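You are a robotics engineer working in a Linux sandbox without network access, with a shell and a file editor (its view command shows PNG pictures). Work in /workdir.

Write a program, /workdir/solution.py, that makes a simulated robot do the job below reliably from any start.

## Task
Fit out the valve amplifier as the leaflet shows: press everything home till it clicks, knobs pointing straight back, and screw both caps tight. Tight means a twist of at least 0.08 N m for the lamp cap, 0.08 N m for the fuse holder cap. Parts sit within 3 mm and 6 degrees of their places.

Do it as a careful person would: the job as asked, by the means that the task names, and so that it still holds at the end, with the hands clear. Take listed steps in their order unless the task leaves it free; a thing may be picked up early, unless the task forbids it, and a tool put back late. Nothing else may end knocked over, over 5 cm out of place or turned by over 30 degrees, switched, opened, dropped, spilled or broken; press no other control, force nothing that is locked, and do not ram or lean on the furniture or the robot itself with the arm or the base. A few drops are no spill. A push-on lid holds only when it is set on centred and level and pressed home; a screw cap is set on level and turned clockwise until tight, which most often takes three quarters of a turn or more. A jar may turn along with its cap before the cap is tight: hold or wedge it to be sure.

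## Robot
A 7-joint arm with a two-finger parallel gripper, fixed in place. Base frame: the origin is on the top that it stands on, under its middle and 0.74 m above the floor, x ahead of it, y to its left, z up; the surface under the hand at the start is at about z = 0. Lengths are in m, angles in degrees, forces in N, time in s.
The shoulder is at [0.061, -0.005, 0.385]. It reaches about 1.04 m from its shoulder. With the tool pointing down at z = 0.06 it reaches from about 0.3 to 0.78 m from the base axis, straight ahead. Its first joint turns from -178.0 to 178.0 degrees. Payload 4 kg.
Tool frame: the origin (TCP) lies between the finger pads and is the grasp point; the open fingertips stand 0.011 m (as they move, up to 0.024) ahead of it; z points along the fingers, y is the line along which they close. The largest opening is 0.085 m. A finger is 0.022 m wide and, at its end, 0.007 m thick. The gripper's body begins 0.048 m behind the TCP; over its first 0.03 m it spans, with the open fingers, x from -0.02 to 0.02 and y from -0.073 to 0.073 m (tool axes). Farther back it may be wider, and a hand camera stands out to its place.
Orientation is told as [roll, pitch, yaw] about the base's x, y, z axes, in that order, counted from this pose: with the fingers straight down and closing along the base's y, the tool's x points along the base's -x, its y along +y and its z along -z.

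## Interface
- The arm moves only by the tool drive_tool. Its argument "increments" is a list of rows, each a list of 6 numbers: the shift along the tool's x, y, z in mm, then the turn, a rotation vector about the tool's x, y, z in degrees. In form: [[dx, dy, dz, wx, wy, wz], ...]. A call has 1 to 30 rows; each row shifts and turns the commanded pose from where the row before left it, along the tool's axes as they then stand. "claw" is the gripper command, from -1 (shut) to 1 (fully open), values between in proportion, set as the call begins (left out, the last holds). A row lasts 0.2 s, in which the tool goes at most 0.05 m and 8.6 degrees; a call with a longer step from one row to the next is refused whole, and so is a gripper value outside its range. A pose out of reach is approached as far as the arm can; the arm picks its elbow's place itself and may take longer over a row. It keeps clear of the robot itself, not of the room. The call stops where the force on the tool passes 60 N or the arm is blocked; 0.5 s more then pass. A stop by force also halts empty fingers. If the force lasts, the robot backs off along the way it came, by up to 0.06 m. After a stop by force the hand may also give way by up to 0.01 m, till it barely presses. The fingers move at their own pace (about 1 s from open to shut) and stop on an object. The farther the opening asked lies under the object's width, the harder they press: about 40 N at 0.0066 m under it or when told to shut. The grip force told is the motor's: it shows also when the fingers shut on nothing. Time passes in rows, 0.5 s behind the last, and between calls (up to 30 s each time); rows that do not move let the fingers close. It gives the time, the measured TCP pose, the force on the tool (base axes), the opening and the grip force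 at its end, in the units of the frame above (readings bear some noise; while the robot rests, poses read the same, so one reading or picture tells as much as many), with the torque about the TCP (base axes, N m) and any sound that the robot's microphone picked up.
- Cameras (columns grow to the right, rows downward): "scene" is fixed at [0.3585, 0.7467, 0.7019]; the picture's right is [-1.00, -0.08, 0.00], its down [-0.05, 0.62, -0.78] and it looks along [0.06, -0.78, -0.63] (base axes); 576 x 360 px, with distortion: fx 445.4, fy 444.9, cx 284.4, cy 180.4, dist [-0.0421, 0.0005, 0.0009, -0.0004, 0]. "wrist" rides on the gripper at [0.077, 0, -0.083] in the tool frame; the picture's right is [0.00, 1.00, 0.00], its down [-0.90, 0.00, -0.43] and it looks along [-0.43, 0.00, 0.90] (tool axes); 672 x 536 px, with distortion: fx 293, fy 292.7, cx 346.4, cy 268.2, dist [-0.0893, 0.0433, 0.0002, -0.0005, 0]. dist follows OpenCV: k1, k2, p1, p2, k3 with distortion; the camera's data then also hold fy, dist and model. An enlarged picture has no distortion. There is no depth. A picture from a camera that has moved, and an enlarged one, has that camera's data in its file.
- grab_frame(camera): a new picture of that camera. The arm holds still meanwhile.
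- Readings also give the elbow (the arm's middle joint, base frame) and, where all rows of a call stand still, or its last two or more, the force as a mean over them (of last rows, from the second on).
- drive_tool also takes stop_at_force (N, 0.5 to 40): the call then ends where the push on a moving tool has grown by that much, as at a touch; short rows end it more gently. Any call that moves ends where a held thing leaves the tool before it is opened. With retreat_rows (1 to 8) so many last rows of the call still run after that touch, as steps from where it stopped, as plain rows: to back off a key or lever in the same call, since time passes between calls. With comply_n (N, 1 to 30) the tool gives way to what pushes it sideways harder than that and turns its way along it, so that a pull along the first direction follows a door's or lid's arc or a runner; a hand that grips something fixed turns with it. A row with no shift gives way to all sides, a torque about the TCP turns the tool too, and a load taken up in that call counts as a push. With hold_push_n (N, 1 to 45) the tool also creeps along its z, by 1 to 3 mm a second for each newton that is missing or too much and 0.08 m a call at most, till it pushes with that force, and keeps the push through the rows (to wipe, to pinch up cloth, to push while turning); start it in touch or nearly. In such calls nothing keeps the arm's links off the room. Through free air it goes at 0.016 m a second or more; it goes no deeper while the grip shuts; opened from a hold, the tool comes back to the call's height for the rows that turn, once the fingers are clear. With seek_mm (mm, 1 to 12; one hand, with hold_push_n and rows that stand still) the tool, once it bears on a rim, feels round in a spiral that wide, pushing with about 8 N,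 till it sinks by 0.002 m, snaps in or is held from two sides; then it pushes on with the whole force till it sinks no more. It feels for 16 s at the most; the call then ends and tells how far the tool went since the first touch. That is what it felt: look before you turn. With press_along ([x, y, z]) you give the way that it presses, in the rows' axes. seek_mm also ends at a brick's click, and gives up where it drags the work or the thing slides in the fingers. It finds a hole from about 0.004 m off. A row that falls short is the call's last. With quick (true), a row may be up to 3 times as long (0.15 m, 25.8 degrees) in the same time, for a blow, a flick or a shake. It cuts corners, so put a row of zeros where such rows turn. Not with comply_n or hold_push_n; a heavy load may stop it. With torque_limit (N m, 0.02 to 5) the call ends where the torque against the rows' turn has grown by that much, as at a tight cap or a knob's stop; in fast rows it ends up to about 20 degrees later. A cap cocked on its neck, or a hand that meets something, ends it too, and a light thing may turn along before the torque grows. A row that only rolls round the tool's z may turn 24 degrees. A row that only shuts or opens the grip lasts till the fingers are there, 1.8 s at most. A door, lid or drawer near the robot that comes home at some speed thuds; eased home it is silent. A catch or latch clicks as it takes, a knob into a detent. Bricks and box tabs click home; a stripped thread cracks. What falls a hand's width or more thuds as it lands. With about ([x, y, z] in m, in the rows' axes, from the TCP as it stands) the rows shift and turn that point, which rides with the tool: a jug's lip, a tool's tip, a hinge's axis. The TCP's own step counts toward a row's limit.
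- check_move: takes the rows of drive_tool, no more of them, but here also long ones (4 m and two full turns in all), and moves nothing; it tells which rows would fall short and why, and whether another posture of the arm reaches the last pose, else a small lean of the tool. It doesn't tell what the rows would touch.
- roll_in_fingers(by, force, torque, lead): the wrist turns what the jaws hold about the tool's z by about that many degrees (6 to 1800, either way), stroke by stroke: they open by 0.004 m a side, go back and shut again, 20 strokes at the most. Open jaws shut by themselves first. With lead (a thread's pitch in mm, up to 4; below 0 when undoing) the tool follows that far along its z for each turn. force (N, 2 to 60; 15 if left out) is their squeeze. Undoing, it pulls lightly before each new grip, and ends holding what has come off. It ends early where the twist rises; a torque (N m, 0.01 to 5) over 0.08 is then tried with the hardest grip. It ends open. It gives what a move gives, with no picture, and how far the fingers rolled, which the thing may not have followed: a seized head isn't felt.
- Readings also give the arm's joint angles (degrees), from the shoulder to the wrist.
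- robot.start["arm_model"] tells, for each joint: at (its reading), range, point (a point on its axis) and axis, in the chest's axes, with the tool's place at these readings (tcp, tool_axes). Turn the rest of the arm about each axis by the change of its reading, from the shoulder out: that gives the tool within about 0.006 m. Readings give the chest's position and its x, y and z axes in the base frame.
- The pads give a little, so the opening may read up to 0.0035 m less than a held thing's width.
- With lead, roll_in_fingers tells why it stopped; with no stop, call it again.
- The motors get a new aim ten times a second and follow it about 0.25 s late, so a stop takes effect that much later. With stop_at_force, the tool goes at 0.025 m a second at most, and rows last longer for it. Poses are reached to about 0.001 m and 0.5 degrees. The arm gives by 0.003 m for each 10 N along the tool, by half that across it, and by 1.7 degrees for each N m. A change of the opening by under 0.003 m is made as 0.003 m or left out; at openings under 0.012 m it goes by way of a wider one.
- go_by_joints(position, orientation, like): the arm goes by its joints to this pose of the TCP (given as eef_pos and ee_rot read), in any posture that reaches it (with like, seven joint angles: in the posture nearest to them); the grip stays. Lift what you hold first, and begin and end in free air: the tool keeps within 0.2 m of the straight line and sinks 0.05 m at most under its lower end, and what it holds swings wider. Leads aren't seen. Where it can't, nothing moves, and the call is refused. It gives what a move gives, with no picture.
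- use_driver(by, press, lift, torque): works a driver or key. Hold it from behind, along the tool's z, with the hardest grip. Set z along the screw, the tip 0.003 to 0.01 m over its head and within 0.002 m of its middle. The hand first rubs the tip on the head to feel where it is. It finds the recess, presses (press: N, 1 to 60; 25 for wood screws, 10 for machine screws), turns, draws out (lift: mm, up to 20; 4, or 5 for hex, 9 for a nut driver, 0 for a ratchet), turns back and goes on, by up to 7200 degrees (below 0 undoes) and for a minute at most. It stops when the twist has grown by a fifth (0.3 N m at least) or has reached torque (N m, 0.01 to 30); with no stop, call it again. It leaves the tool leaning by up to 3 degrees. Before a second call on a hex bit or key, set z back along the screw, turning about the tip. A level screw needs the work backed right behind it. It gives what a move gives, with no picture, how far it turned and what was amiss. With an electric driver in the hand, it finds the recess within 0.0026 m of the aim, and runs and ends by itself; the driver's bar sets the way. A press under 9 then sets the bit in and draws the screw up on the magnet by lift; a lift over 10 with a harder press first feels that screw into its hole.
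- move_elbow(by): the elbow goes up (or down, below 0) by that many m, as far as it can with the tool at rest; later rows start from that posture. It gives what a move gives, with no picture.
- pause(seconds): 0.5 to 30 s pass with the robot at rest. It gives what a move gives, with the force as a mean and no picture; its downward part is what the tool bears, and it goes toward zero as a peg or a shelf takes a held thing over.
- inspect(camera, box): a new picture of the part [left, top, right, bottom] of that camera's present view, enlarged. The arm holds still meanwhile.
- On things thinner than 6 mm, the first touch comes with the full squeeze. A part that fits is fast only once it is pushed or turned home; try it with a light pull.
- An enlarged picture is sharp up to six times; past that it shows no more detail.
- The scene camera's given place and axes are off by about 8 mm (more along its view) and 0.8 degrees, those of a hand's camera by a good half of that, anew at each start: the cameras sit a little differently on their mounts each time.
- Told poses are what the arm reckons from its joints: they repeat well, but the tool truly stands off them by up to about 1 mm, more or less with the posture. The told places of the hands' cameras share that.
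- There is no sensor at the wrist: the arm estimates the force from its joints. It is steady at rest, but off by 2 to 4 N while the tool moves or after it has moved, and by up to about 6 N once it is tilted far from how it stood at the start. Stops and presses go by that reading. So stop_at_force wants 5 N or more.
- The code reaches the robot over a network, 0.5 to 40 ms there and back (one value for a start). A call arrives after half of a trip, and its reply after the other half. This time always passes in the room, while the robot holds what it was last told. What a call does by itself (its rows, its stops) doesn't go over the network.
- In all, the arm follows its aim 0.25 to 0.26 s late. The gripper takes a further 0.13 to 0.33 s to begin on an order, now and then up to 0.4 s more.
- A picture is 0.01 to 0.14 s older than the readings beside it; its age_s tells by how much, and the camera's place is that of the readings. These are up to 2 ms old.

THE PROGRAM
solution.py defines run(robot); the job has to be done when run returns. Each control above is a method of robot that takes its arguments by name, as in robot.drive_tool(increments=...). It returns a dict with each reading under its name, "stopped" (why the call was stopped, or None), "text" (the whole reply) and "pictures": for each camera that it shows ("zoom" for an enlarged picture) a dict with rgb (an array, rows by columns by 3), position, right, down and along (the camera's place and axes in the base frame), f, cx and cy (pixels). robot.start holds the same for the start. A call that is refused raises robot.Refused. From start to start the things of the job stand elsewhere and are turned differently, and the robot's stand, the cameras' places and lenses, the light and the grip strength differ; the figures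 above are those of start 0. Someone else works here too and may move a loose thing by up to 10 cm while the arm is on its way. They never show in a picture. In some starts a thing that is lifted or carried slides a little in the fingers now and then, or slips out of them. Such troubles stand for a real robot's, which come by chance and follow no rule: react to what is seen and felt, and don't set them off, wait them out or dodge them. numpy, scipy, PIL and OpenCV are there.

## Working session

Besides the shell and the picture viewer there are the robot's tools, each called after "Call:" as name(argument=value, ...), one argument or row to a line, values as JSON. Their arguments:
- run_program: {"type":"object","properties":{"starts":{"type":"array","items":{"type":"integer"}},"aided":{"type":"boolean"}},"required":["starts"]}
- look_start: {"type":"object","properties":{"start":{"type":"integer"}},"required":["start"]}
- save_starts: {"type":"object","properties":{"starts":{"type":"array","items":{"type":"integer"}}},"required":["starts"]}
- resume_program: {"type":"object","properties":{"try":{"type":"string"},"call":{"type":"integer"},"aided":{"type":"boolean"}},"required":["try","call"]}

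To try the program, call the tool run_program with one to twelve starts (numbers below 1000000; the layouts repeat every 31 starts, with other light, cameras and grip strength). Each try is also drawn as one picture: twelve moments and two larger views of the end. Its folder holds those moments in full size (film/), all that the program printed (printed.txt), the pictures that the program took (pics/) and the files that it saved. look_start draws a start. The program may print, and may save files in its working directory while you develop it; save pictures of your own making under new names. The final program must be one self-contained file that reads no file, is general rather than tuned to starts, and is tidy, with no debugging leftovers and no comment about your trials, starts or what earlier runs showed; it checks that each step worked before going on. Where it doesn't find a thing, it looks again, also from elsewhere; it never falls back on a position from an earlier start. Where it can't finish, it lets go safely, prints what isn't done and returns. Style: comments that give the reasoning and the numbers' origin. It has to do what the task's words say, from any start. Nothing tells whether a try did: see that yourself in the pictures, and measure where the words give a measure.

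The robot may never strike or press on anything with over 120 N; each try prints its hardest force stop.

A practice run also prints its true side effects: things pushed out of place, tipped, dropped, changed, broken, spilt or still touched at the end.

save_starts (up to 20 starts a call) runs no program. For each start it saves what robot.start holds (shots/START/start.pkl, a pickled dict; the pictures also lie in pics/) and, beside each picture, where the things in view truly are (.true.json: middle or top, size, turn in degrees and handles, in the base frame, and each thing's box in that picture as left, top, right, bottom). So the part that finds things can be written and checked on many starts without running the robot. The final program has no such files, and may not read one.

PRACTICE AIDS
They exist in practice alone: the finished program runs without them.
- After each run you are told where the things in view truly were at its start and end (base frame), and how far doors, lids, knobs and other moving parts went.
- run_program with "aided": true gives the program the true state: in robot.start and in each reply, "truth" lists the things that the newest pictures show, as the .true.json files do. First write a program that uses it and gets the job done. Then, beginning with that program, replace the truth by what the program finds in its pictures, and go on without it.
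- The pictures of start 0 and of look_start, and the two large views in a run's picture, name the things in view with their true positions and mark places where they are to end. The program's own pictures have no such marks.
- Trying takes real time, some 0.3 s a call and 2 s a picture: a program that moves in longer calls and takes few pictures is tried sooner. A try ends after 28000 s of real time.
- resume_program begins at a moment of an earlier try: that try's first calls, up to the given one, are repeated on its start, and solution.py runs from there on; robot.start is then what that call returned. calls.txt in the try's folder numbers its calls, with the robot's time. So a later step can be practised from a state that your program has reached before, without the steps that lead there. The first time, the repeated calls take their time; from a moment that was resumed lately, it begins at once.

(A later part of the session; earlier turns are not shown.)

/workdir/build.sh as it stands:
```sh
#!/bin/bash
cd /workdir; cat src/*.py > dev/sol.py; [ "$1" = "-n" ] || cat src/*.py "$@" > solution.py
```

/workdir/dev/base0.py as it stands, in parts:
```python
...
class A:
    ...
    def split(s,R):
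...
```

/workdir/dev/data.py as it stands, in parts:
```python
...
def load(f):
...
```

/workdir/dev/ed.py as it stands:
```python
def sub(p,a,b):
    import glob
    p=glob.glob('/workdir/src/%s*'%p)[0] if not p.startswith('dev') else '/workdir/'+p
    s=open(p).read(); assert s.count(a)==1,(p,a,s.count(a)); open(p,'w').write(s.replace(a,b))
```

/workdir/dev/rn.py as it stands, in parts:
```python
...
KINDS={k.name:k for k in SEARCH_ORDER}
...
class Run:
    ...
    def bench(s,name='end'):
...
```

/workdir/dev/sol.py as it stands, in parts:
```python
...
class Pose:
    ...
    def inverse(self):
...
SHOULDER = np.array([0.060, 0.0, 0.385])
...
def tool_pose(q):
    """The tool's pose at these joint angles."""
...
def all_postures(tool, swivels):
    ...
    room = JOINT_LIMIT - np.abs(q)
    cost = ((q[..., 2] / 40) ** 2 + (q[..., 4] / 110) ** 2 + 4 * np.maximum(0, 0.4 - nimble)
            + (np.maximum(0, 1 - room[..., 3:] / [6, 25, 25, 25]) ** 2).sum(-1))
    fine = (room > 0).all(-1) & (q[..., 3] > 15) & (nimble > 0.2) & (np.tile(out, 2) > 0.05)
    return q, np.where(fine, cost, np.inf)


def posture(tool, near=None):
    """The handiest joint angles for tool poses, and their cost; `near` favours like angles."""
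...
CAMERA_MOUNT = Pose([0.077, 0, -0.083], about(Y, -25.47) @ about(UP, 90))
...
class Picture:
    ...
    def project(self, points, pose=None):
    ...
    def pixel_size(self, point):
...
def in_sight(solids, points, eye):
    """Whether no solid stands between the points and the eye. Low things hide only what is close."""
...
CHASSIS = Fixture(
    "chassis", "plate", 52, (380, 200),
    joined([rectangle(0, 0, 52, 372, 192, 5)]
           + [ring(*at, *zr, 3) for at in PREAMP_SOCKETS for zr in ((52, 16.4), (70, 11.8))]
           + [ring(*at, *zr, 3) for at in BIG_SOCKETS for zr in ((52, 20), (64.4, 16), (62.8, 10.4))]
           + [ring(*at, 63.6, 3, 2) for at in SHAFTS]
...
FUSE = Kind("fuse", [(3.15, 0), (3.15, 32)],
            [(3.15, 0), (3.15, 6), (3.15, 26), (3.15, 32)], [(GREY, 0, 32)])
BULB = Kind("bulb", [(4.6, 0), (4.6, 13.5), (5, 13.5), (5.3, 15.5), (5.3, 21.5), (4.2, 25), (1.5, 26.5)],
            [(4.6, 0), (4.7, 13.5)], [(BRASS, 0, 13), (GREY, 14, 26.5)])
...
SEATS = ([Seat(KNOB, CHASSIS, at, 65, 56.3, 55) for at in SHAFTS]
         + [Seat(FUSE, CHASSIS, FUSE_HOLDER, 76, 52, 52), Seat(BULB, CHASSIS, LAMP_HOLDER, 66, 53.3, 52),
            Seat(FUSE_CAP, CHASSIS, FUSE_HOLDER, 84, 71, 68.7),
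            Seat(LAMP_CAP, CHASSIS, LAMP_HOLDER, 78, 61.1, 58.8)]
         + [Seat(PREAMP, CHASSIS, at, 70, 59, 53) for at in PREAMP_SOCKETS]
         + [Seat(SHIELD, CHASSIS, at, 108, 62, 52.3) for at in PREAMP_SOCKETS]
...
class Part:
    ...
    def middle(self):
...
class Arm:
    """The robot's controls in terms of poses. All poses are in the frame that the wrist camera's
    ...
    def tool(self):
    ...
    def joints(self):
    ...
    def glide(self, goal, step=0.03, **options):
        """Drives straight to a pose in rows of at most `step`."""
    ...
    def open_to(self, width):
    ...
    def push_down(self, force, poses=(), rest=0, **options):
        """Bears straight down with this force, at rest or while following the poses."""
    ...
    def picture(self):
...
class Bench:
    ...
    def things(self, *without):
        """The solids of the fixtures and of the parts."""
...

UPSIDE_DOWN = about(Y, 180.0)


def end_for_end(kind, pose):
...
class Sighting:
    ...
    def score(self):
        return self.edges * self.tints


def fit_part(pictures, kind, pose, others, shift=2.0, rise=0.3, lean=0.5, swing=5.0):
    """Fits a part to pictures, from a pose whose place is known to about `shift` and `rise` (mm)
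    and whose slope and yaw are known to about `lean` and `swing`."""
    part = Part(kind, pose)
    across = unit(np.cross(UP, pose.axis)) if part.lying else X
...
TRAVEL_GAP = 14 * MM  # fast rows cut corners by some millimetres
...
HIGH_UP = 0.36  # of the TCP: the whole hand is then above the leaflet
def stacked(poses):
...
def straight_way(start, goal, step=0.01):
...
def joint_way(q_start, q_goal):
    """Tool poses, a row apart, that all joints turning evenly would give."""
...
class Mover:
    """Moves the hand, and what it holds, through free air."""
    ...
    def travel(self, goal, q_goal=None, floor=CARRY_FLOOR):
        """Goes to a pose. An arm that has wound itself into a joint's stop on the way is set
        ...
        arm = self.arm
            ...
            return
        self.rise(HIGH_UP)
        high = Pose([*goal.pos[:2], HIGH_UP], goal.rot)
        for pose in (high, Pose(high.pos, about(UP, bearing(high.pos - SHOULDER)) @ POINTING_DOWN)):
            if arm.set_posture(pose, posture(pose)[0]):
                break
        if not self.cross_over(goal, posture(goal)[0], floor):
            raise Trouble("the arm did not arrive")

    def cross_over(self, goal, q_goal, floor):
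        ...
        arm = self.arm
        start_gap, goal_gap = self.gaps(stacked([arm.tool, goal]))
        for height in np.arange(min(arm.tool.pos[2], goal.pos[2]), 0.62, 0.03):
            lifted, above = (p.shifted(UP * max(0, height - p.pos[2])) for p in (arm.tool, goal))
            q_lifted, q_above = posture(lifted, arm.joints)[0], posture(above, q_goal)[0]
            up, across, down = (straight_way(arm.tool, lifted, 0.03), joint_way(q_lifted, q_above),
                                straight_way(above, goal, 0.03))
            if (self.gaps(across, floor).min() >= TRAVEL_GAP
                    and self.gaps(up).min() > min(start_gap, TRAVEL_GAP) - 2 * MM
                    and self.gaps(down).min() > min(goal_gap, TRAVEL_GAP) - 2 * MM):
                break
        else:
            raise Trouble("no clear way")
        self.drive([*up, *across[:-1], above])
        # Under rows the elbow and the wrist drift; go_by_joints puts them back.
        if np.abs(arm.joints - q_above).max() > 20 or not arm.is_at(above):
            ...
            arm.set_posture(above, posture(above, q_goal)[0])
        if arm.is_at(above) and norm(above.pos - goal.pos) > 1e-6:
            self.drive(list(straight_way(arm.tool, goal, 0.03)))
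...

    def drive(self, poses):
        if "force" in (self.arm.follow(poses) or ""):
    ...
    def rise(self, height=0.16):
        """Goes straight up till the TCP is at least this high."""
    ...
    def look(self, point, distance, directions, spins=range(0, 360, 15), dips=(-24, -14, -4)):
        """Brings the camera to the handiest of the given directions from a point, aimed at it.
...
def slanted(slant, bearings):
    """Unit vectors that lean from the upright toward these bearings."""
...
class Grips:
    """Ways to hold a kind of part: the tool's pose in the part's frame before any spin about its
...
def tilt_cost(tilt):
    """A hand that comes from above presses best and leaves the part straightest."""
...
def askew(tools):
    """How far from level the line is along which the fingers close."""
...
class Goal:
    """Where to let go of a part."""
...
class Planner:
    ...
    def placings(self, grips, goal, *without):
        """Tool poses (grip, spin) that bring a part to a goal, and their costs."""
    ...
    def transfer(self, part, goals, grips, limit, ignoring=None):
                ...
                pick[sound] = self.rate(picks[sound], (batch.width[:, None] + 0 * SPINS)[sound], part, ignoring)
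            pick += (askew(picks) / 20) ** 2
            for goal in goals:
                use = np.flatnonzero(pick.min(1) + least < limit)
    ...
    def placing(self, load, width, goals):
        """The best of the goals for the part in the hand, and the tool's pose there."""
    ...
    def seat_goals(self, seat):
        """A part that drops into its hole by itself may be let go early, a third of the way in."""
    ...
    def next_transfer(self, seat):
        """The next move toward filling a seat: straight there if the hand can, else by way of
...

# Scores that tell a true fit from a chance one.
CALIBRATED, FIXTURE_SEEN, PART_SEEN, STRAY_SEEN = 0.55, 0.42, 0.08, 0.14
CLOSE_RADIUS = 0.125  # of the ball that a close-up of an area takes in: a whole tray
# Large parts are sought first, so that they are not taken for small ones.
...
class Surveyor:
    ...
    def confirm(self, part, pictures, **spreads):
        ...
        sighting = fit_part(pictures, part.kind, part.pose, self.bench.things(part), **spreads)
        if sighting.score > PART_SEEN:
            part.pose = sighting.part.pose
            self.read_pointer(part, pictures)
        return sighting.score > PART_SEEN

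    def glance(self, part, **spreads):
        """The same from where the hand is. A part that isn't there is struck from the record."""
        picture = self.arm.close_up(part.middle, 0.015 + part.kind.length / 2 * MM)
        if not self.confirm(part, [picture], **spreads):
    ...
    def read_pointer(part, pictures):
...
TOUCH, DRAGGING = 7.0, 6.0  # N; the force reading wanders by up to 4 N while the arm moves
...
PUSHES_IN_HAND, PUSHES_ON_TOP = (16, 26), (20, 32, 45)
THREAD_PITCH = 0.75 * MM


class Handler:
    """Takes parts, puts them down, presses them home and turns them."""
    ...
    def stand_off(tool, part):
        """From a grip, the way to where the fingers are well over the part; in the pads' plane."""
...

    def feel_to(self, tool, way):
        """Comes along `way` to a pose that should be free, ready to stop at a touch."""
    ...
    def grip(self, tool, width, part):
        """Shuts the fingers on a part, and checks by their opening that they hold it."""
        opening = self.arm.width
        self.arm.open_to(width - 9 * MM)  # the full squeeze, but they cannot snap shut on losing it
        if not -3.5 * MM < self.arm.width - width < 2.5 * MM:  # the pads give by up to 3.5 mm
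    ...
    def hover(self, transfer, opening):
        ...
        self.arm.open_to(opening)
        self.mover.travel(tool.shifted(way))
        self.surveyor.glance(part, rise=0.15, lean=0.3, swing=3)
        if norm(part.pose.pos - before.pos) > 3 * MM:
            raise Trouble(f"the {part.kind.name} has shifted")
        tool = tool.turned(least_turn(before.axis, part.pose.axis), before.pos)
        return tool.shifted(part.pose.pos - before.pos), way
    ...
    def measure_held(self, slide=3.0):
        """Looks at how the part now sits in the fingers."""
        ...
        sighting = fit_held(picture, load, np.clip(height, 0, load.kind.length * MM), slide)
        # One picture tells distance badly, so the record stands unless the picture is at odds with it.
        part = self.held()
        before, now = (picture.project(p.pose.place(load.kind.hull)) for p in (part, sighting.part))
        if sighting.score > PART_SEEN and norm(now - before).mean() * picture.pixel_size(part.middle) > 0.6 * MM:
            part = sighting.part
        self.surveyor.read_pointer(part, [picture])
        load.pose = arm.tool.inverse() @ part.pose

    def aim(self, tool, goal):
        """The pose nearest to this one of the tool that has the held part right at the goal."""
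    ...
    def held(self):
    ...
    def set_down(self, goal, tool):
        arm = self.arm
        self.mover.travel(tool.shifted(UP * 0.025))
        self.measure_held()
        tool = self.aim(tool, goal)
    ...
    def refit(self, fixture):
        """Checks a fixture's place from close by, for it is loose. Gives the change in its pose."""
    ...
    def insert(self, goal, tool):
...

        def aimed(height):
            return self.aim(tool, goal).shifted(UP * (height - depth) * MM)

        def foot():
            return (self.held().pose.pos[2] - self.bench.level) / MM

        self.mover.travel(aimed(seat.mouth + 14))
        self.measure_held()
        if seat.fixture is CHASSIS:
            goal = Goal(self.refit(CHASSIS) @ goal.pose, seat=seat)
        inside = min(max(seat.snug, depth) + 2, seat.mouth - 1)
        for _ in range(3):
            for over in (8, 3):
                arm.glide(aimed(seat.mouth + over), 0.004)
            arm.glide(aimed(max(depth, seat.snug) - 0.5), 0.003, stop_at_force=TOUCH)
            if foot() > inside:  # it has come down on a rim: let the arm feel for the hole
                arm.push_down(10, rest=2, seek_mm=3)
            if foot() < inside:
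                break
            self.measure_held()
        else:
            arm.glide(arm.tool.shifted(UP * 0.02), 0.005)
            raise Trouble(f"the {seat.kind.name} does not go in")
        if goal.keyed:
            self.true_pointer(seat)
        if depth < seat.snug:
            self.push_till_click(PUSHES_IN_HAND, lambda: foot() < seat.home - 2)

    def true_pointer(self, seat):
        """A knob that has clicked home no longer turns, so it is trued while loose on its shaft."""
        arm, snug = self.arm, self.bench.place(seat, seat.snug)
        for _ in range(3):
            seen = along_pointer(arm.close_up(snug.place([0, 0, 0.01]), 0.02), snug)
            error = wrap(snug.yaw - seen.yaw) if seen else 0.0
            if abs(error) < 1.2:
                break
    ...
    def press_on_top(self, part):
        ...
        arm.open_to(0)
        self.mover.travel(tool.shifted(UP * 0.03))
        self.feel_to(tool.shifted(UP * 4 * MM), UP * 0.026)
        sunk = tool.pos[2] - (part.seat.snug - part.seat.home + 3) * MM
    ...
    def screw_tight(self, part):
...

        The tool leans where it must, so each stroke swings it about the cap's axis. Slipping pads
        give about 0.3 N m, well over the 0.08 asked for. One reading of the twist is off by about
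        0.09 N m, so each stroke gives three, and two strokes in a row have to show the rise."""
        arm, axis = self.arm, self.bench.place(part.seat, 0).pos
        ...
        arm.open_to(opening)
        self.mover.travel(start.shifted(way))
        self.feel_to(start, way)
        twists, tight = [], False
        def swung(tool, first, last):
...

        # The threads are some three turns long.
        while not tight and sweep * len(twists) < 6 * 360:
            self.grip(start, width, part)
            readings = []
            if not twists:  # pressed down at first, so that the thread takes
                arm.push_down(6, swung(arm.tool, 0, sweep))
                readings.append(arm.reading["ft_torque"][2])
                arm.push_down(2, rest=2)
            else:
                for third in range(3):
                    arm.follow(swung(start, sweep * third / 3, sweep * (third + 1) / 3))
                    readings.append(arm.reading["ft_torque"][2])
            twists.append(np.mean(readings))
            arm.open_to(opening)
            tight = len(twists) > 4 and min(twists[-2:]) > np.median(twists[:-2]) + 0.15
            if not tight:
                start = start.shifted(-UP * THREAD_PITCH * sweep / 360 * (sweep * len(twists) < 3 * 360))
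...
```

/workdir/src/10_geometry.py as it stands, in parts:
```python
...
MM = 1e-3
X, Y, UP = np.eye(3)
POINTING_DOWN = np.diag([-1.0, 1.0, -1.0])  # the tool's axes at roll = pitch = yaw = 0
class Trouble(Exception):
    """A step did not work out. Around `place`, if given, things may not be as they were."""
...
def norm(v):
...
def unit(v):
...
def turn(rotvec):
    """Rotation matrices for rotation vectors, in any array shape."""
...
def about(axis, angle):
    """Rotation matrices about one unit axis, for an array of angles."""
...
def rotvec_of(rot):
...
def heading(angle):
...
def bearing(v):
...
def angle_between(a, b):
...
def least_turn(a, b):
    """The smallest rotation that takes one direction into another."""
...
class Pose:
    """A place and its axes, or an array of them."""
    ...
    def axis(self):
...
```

```bash
cd /workdir/dev; grep -n "def toward" -A8 ../src/10_geometry.py; python3 - <<'E'
from ed import sub
# grip
sub('80','''self.arm.open_to(width - 9 * MM)  # the full''','''self.arm.open_to(width - 13 * MM)  # the full''')
# held
sub('80','''        # One picture tells distance badly, so the record stands unless the picture is at odds with it.
        part = self.held()
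        before, now = (picture.project(p.pose.place(load.kind.hull)) for p in (part, sighting.part))
        if sighting.score > PART_SEEN and norm(now - before).mean() * picture.pixel_size(part.middle) > 0.6 * MM:
            part = sighting.part
        self.surveyor.read_pointer(part, [picture])
''','''        # One picture tells distance badly, so the record keeps a say unless the two are at odds.
        part = self.held()
        before, now = (picture.project(p.pose.place(load.kind.hull)) for p in (part, sighting.part))
        at_odds = norm(now - before).mean() * picture.pixel_size(part.middle) > 0.6 * MM
        if sighting.sure:
            part.pose = part.pose.toward(sighting.part.pose, 1.0 if at_odds else 0.6)
        self.surveyor.read_pointer(part, [picture])
''')
sub('57','''        return self.edges * self.tints
''','''        return self.edges * self.tints

    @property
    def sure(self):
        """Enough for a part that was expected there. A shield may mirror its colour away."""
        return self.score > PART_SEEN or self.edges > 0.7
''')
sub('57','''UPSIDE_DOWN = about(Y, 180.0)
''','''UPSIDE_DOWN = about(Y, 180.0)
PART_SEEN, STRAY_SEEN = 0.08, 0.14  # scores that tell a true fit from a chance one
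''')
sub('70','''# Scores that tell a true fit from a chance one.
CALIBRATED, FIXTURE_SEEN, PART_SEEN, STRAY_SEEN = 0.55, 0.42, 0.08, 0.14
''','''CALIBRATED, FIXTURE_SEEN = 0.55, 0.42  # shares of edges that tell a true fit from a chance one
''')
sub('70','''        if sighting.score > PART_SEEN:
            part.pose = sighting.part.pose
            self.read_pointer(part, pictures)
        return sighting.score > PART_SEEN
''','''        if sighting.sure:
            part.pose = sighting.part.pose
            self.read_pointer(part, pictures)
        return sighting.sure
''')
sub('70','''        """The same from where the hand is. A part that isn't there is struck from the record."""
''','''        """The same from where the hand is or, if something stands in the way, from where nothing does.
        A part that isn't there is struck from the record."""
        points = part.pose.place(part.kind.hull)
        points, others = points[points[:, 2] > part.middle[2]], self.bench.things(part)
        if in_sight(others, points, (self.arm.tool @ CAMERA_MOUNT).pos).mean() < 0.6:
            ways = np.vstack([slanted(slant, range(0, 360, 30)) for slant in (10, 25)])
            shares = np.array([in_sight(others, points, part.middle + 0.25 * way).mean() for way in ways])
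            self.mover.look(part.middle, 0.25, ways[shares > shares.max() - 0.1], dips=[-14])
''')
# hover
sub('80','''        self.mover.travel(tool.shifted(way))
        self.surveyor.glance(part, rise=0.15, lean=0.3, swing=3)
        if norm(part.pose.pos - before.pos) > 3 * MM:
            raise Trouble(f"the {part.kind.name} has shifted")
''','''        self.approach(tool, way)
        self.surveyor.glance(part, rise=0.15, lean=0.3, swing=3)
        if norm(part.pose.pos - before.pos) > 3 * MM:
            raise Trouble(f"the {part.kind.name} has shifted")
        if not self.arm.is_at(tool.shifted(way)):
            self.approach(tool, way)
''')
sub('80','''    def feel_to(self, tool, way):''','''    def approach(self, tool, way):
        """Goes to `way` off a pose of the tool, which counts as failed if the arm can't get there."""
        try:
            self.mover.travel(tool.shifted(way))
        except Trouble:
            self.planner.failed.append(tool)
            raise

    def feel_to(self, tool, way):''')
sub('80','''        self.mover.travel(tool.shifted(UP * 0.025))
''','''        self.approach(tool, UP * 0.025)
''')
sub('80','''        self.mover.travel(tool.shifted(UP * 0.03))
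''','''        self.approach(tool, UP * 0.03)
''')
sub('80','''        self.mover.travel(start.shifted(way))
''','''        self.approach(start, way)
''')
# insert
sub('80','''        def aimed(height):
            return self.aim(tool, goal).shifted(UP * (height - depth) * MM)

        def foot():
            return (self.held().pose.pos[2] - self.bench.level) / MM

        self.mover.travel(aimed(seat.mouth + 14))
        self.measure_held()
        if seat.fixture is CHASSIS:
            goal = Goal(self.refit(CHASSIS) @ goal.pose, seat=seat)
        inside = min(max(seat.snug, depth) + 2, seat.mouth - 1)
        for _ in range(3):
            for over in (8, 3):
                arm.glide(aimed(seat.mouth + over), 0.004)
            arm.glide(aimed(max(depth, seat.snug) - 0.5), 0.003, stop_at_force=TOUCH)
            if foot() > inside:  # it has come down on a rim: let the arm feel for the hole
                arm.push_down(10, rest=2, seek_mm=3)
            if foot() < inside:
                break
            self.measure_held()
        else:
            arm.glide(arm.tool.shifted(UP * 0.02), 0.005)
            raise Trouble(f"the {seat.kind.name} does not go in")
''','''        def aimed(height):
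            return self.aim(tool, goal).shifted(UP * (height - depth) * MM)

        def foot():
            return (self.held().pose.pos[2] - self.bench.level) / MM

        def is_in():
            aside = norm((self.held().pose.pos - goal.pose.pos)[:2]) / MM
            return (foot() < min(max(seat.snug, depth) + 2, seat.mouth - 1) and aside < 4.5
                    and angle_between(self.held().pose.axis, UP) < 12)

        self.approach(tool, UP * (seat.mouth + 14 - depth) * MM)
        self.measure_held()
        if seat.fixture is CHASSIS:
            goal = Goal(self.refit(CHASSIS) @ goal.pose, seat=seat)
        # Feeling for the hole would swivel a slim part in the fingers. That is rather set down anew,
        # each time shifted along the pads, the one way in which its place is unsure.
        slim = seat.kind in (FUSE, BULB)
        along_pads = unit(np.cross(tool.rot[:, 1], UP))
        for shift in (0, 0, 1.7, -1.7, 3.4, -3.4) if slim else (0, 0, 0):
            for over in (8, 3):
                arm.glide(aimed(seat.mouth + over).shifted(shift * MM * along_pads), 0.004)
            down = aimed(max(depth, seat.snug) - 0.5).shifted(shift * MM * along_pads)
            arm.glide(down, 0.003, stop_at_force=TOUCH)
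            if not is_in() and not slim:
                arm.push_down(10, rest=2, seek_mm=3)
            if is_in() and slim:  # the hand also sinks if the part gives way in the fingers
                self.measure_held()
            if is_in():
                break
            arm.glide(arm.tool.shifted(UP * (seat.mouth + 12 - foot()) * MM), 0.005)
            self.measure_held()
        else:
            raise Trouble(f"the {seat.kind.name} does not go in")
''')
# caps
sub('80','''        The tool leans where it must, so each stroke swings it about the cap's axis. Slipping pads
        give about 0.3 N m, well over the 0.08 asked for. One reading of the twist is off by about
        0.09 N m, so each stroke gives three, and two strokes in a row have to show the rise."""''',
'''        The tool leans where it must, so each stroke swings it about the cap's axis. The torque
        reading is off by 0.1 N m or so after a move, but steady at rest, so the twist on the cap is
        what it loses when the fingers open. Slipping pads give 0.2 to 0.4 N m."""''')
sub('80','''        # The threads are some three turns long.
        while not tight and sweep * len(twists) < 6 * 360:
            self.grip(start, width, part)
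            readings = []
            if not twists:  # pressed down at first, so that the thread takes
                arm.push_down(6, swung(arm.tool, 0, sweep))
                readings.append(arm.reading["ft_torque"][2])
                arm.push_down(2, rest=2)
            else:
                for third in range(3):
                    arm.follow(swung(start, sweep * third / 3, sweep * (third + 1) / 3))
                    readings.append(arm.reading["ft_torque"][2])
            twists.append(np.mean(readings))
            arm.open_to(opening)
            tight = len(twists) > 4 and min(twists[-2:]) > np.median(twists[:-2]) + 0.15
''','''        def torque():
            return arm.reading["ft_torque"][2] + np.cross(arm.tool.pos - axis, arm.reading["ft_force"])[2]

        # The threads are some three turns long.
        while not tight and sweep * len(twists) < 6 * 360:
            self.grip(start, width, part)
            if twists:
                arm.follow(swung(start, 0, sweep))
            else:  # pressed down at first, so that the thread takes
                arm.push_down(6, swung(arm.tool, 0, sweep))
                arm.push_down(2, rest=2)
            gripping = torque()
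            arm.open_to(opening)
            twists.append(gripping - torque())
            tight = len(twists) > 2 and min(twists[-3:]) > TIGHT
''')
sub('80','''THREAD_PITCH = 0.75 * MM
''','''THREAD_PITCH = 0.75 * MM
TIGHT = 0.1  # N m in three strokes running: the task's 0.08, and half the error of one reading
''')
# travel
sub('60','''        self.rise(HIGH_UP)
        high = Pose([*goal.pos[:2], HIGH_UP], goal.rot)
        for pose in (high, Pose(high.pos, about(UP, bearing(high.pos - SHOULDER)) @ POINTING_DOWN)):
            if arm.set_posture(pose, posture(pose)[0]):
                break
''','''        self.rise(HIGH_UP)
        side = bearing(goal.pos - SHOULDER)
        high = Pose([*(SHOULDER + 0.4 * heading(side))[:2], HIGH_UP], about(UP, side + 180) @ POINTING_DOWN)
        arm.set_posture(high, posture(high)[0])
''')
sub('60','''        start_gap, goal_gap = self.gaps(stacked([arm.tool, goal]))
        for height in np.arange(min(arm.tool.pos[2], goal.pos[2]), 0.62, 0.03):
            lifted, above = (p.shifted(UP * max(0, height - p.pos[2])) for p in (arm.tool, goal))
            q_lifted, q_above = posture(lifted, arm.joints)[0], posture(above, q_goal)[0]
            up, across, down = (straight_way(arm.tool, lifted, 0.03), joint_way(q_lifted, q_above),
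                                straight_way(above, goal, 0.03))
            if (self.gaps(across, floor).min() >= TRAVEL_GAP
                    and self.gaps(up).min() > min(start_gap, TRAVEL_GAP) - 2 * MM
                    and self.gaps(down).min() > min(goal_gap, TRAVEL_GAP) - 2 * MM):
                break
        else:
            raise Trouble("no clear way")
        self.drive([*up, *across[:-1], above])
''','''        widest, way = TRAVEL_GAP / 4, None
        for height in np.arange(min(arm.tool.pos[2], goal.pos[2]), 0.55, 0.03):
            first, last = self.perch(arm.tool, arm.joints, height), self.perch(goal, q_goal, height)
            if first and last:
                across = joint_way(first[1], last[1])
                if (gap := self.gaps(across, floor).min()) > widest + MM:
                    widest, way = gap, (first[0], across, *last)
                if widest > TRAVEL_GAP - MM:
                    break
        if not way:
            return False
        lifted, across, above, q_above = way
        self.drive([*straight_way(arm.tool, lifted, 0.03), *across[:-1], above])
''')
sub('60','''    def drive(self, poses):''','''    def perch(self, pose, q, height):
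        """A pose over this one and at least this high, with a clear, straight way between the two,
        and its posture; or None. A leaning tool is righted as far as the arm's reach needs."""
        righting = rotvec_of(least_turn(pose.axis, -UP))
        for share in (0, 0.3, 0.6, 1):
            over = Pose([*pose.pos[:2], max(height, pose.pos[2])], turn(share * righting) @ pose.rot)
            q_over, cost = posture(over, q)
            gaps = self.gaps(stacked([pose, straight_way(pose, over, 0.03)]))
            if (np.isfinite(cost) and np.abs(q_over - q).max() < 80
                    and gaps.min() > min(gaps[0], TRAVEL_GAP) - 2 * MM):
                return over, q_over
        return None

    def drive(self, poses):''')
sub('60','''        if arm.is_at(above) and norm(above.pos - goal.pos) > 1e-6:''','''        if arm.is_at(above) and not (norm(above.pos - goal.pos) < 1e-6 and arm.is_at(goal)):''')
sub('20','''    cost = ((q[..., 2] / 40) ** 2 + (q[..., 4] / 110) ** 2 + 4 * np.maximum(0, 0.4 - nimble)
''','''    cost = ((q[..., 2] / 40) ** 2 + (q[..., 4] / 110) ** 2 + 4 * np.maximum(0, 0.4 - nimble)
            + (np.minimum(q[..., 5] + 30, 0) / 50) ** 2  # rows rarely bend the wrist far backward
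''')
sub('65','''            pick += (askew(picks) / 20) ** 2
''','''            pick += (askew(picks) / 20) ** 2 + tilt_cost(1.5 * np.maximum(angle_between(picks.axis, -UP) - 40, 0))
''')
E
cd ..; ./build.sh -n; cd dev; cat > e2.py <<'E'
from rn import *
class A:
    def __init__(s,q,w): s.joints=np.array(q,float); s.tool=tool_pose(s.joints); s.width=w
    def follow(s,poses):
        for p in poses: s.joints,c=posture(p,s.joints); s.tool=p; print((p.pos*1e3).round(),round(angle_between(p.axis,-UP)),s.joints.round(),round(float(c),1)) if np.random.rand()<0.2 or not np.isfinite(c) else 0
    is_at=Arm.is_at
    def set_posture(s,g,q): print('set',q); s.tool=g; s.joints=q
R=Run('21:22'); b=R.bench('t0800'); pl=Planner(b)
T=pl.next_transfer(SEATS[15]); tool=T.part.pose@T.grip
h=tool.shifted(Handler.stand_off(tool,T.part)); print(angle_between(h.axis,-UP),T.cost,posture(h))
m=Mover(A([-38, 54, -12, 92, 16, 35, -12],0.041),b); m.travel(h)
print('hard')
h=Pose([0.494,-0.2607,0.066],Rotation.from_euler('xyz',[-0.5,67.6,149.4],degrees=True).as_matrix()@POINTING_DOWN)
m=Mover(A([-38, 54, -12, 92, 16, 35, -12],0.041),b); m.travel(h)
b=R.bench('t0642'); st=b.st; print('post')
m=Mover(A(posture(Pose(*st['tool']))[0],0.0207),b); m.load=Part(KINDS[st['load'][0]],Pose(*st['load'][1]))
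pl=Planner(b); g,tool=pl.placing(m.load,0.0207,pl.seat_goals(SEATS[12])); m.travel(tool.shifted(UP*(84-53)*MM))
E
python3 e2.py
```

```text
150:    def toward(self, other, share):
151-        """Poses at these shares of the straight way to another pose."""
152-        share = np.asarray(share, float)[..., None]
153-        return Pose(self.pos + share * (other.pos - self.pos),
154-                    self.rot @ turn(share * rotvec_of(self.rot.T @ other.rot)))
155-
156-
157-HALF_TURN = Pose(rot=about(UP, 180.0))
158-
44.61707864098143 2.756308678225856 (array([-32.08297589,  60.48890571,   0.        , 135.80356892,
         1.74667887, -60.9002613 ,   0.39979726]), array(0.3821826))
[ 508. -261.  160.] 1 [-37.  44. -11.  90.  10.  45.  -7.] 0.2
hard
postTraceback (most recent call last):
  File "/workdir/dev/e2.py", line 17, in <module>
    pl=Planner(b); g,tool=pl.placing(m.load,0.0207,pl.seat_goals(SEATS[12])); m.travel(tool.shifted(UP*(84-53)*MM))
                                                                              ~~~~~~~~^^^^^^^^^^^^^^^^^^^^^^^^^^^^^
  File "/workdir/dev/sol.py", line 1504, in travel
    self.rise(HIGH_UP)
    ~~~~~~~~~^^^^^^^^^
  File "/workdir/dev/sol.py", line 1559, in rise
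    self.arm.glide(tool.shifted(UP * (height - tool.pos[2])), 0.02)
    ^^^^^^^^^^^^^^
AttributeError: 'A' object has no attribute 'glide'
```

```bash
cd /workdir/dev; cat >> e2.py <<'E'
E
python3 - <<'E'
from rn import *
exec(open('e2.py').read().split("R=Run")[0])
R=Run('21:22'); b=R.bench('t0642'); st=b.st
m=Mover(A(posture(Pose(*st['tool']))[0],0.0207),b); m.load=Part(KINDS[st['load'][0]],Pose(*st['load'][1]))
pl=Planner(b); g,tool=pl.placing(m.load,0.0207,pl.seat_goals(SEATS[12]))
print(angle_between(tool.axis,-UP),bearing(tool.axis),posture(tool),posture(tool.shifted(UP*.031)))
goal=tool.shifted(UP*.031); q=posture(goal,m.arm.joints)[0]; print(q)
for h in (0.14,0.17,0.2,0.23,0.26,0.3):
    print(h,[ (p[1].round(),round(angle_between(p[0].axis,-UP))) if p else None for p in (m.perch(m.arm.tool,m.arm.joints,h),m.perch(goal,q,h))])
grip = Grips(m.load.pose.inverse()[None], np.array([0.0207]), np.zeros(1))
print(pl.placings(grip,pl.seat_goals(SEATS[12])[0])[1].round(1))
E
```

```text
51.865751085313775 -15.700125487617537 (array([  99.9599859 ,   60.2070794 ,    5.        ,  134.26295279,
       -101.18587661,  -43.42454176,  -16.86470453]), array(0.9338761)) (array([  99.85757693,   54.36971285,    5.        ,  135.77872402,
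       -104.9548761 ,  -44.76815604,  -10.97958587]), array(1.01323842))
[ 87.64593369  55.39436265 -11.         135.33282695  78.23260388
  57.81737368 164.98924262]
0.14 [(array([ 87.,  74.,   5.,  37.,   9., 104.,  21.]), 38), (array([ 74.,  58., -29., 135.,  79.,  73., 163.]), 52)]
0.17 [(array([ 87.,  72.,   5.,  36.,   9., 107.,  22.]), 38), None]
0.2 [(array([ 87.,  70.,   5.,  35.,   9., 110.,  22.]), 38), None]
0.23 [(array([86., 57.,  5., 52.,  6., 95., 22.]), 26), None]
0.26 [(array([86., 56.,  5., 50.,  6., 99., 23.]), 26), None]
0.3 [(array([ 86.,  54.,   5.,  46.,   7., 104.,  24.]), 26), None]
[[inf inf inf inf inf inf inf inf inf inf inf inf inf inf inf inf inf inf
  inf inf inf inf inf 2.8]]
```

```bash
cd /workdir; ls; wc -l src/*.py; cat build.sh
```

```text
build.sh
dev
pics
runs
shots
solution.py
src
start0
view
   163 src/10_geometry.py
   126 src/20_robot.py
   122 src/25_pictures.py
   182 src/30_things.py
   138 src/35_parts.py
   245 src/40_vision.py
   117 src/50_arm.py
    90 src/55_bench.py
   266 src/57_finding.py
   136 src/60_motion.py
   348 src/65_grips.py
   222 src/70_survey.py
   321 src/80_handling.py
   125 src/90_job.py
  2601 total
#!/bin/bash
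cd /workdir; cat src/*.py > dev/sol.py; [ "$1" = "-n" ] || cat src/*.py "$@" > solution.py
```

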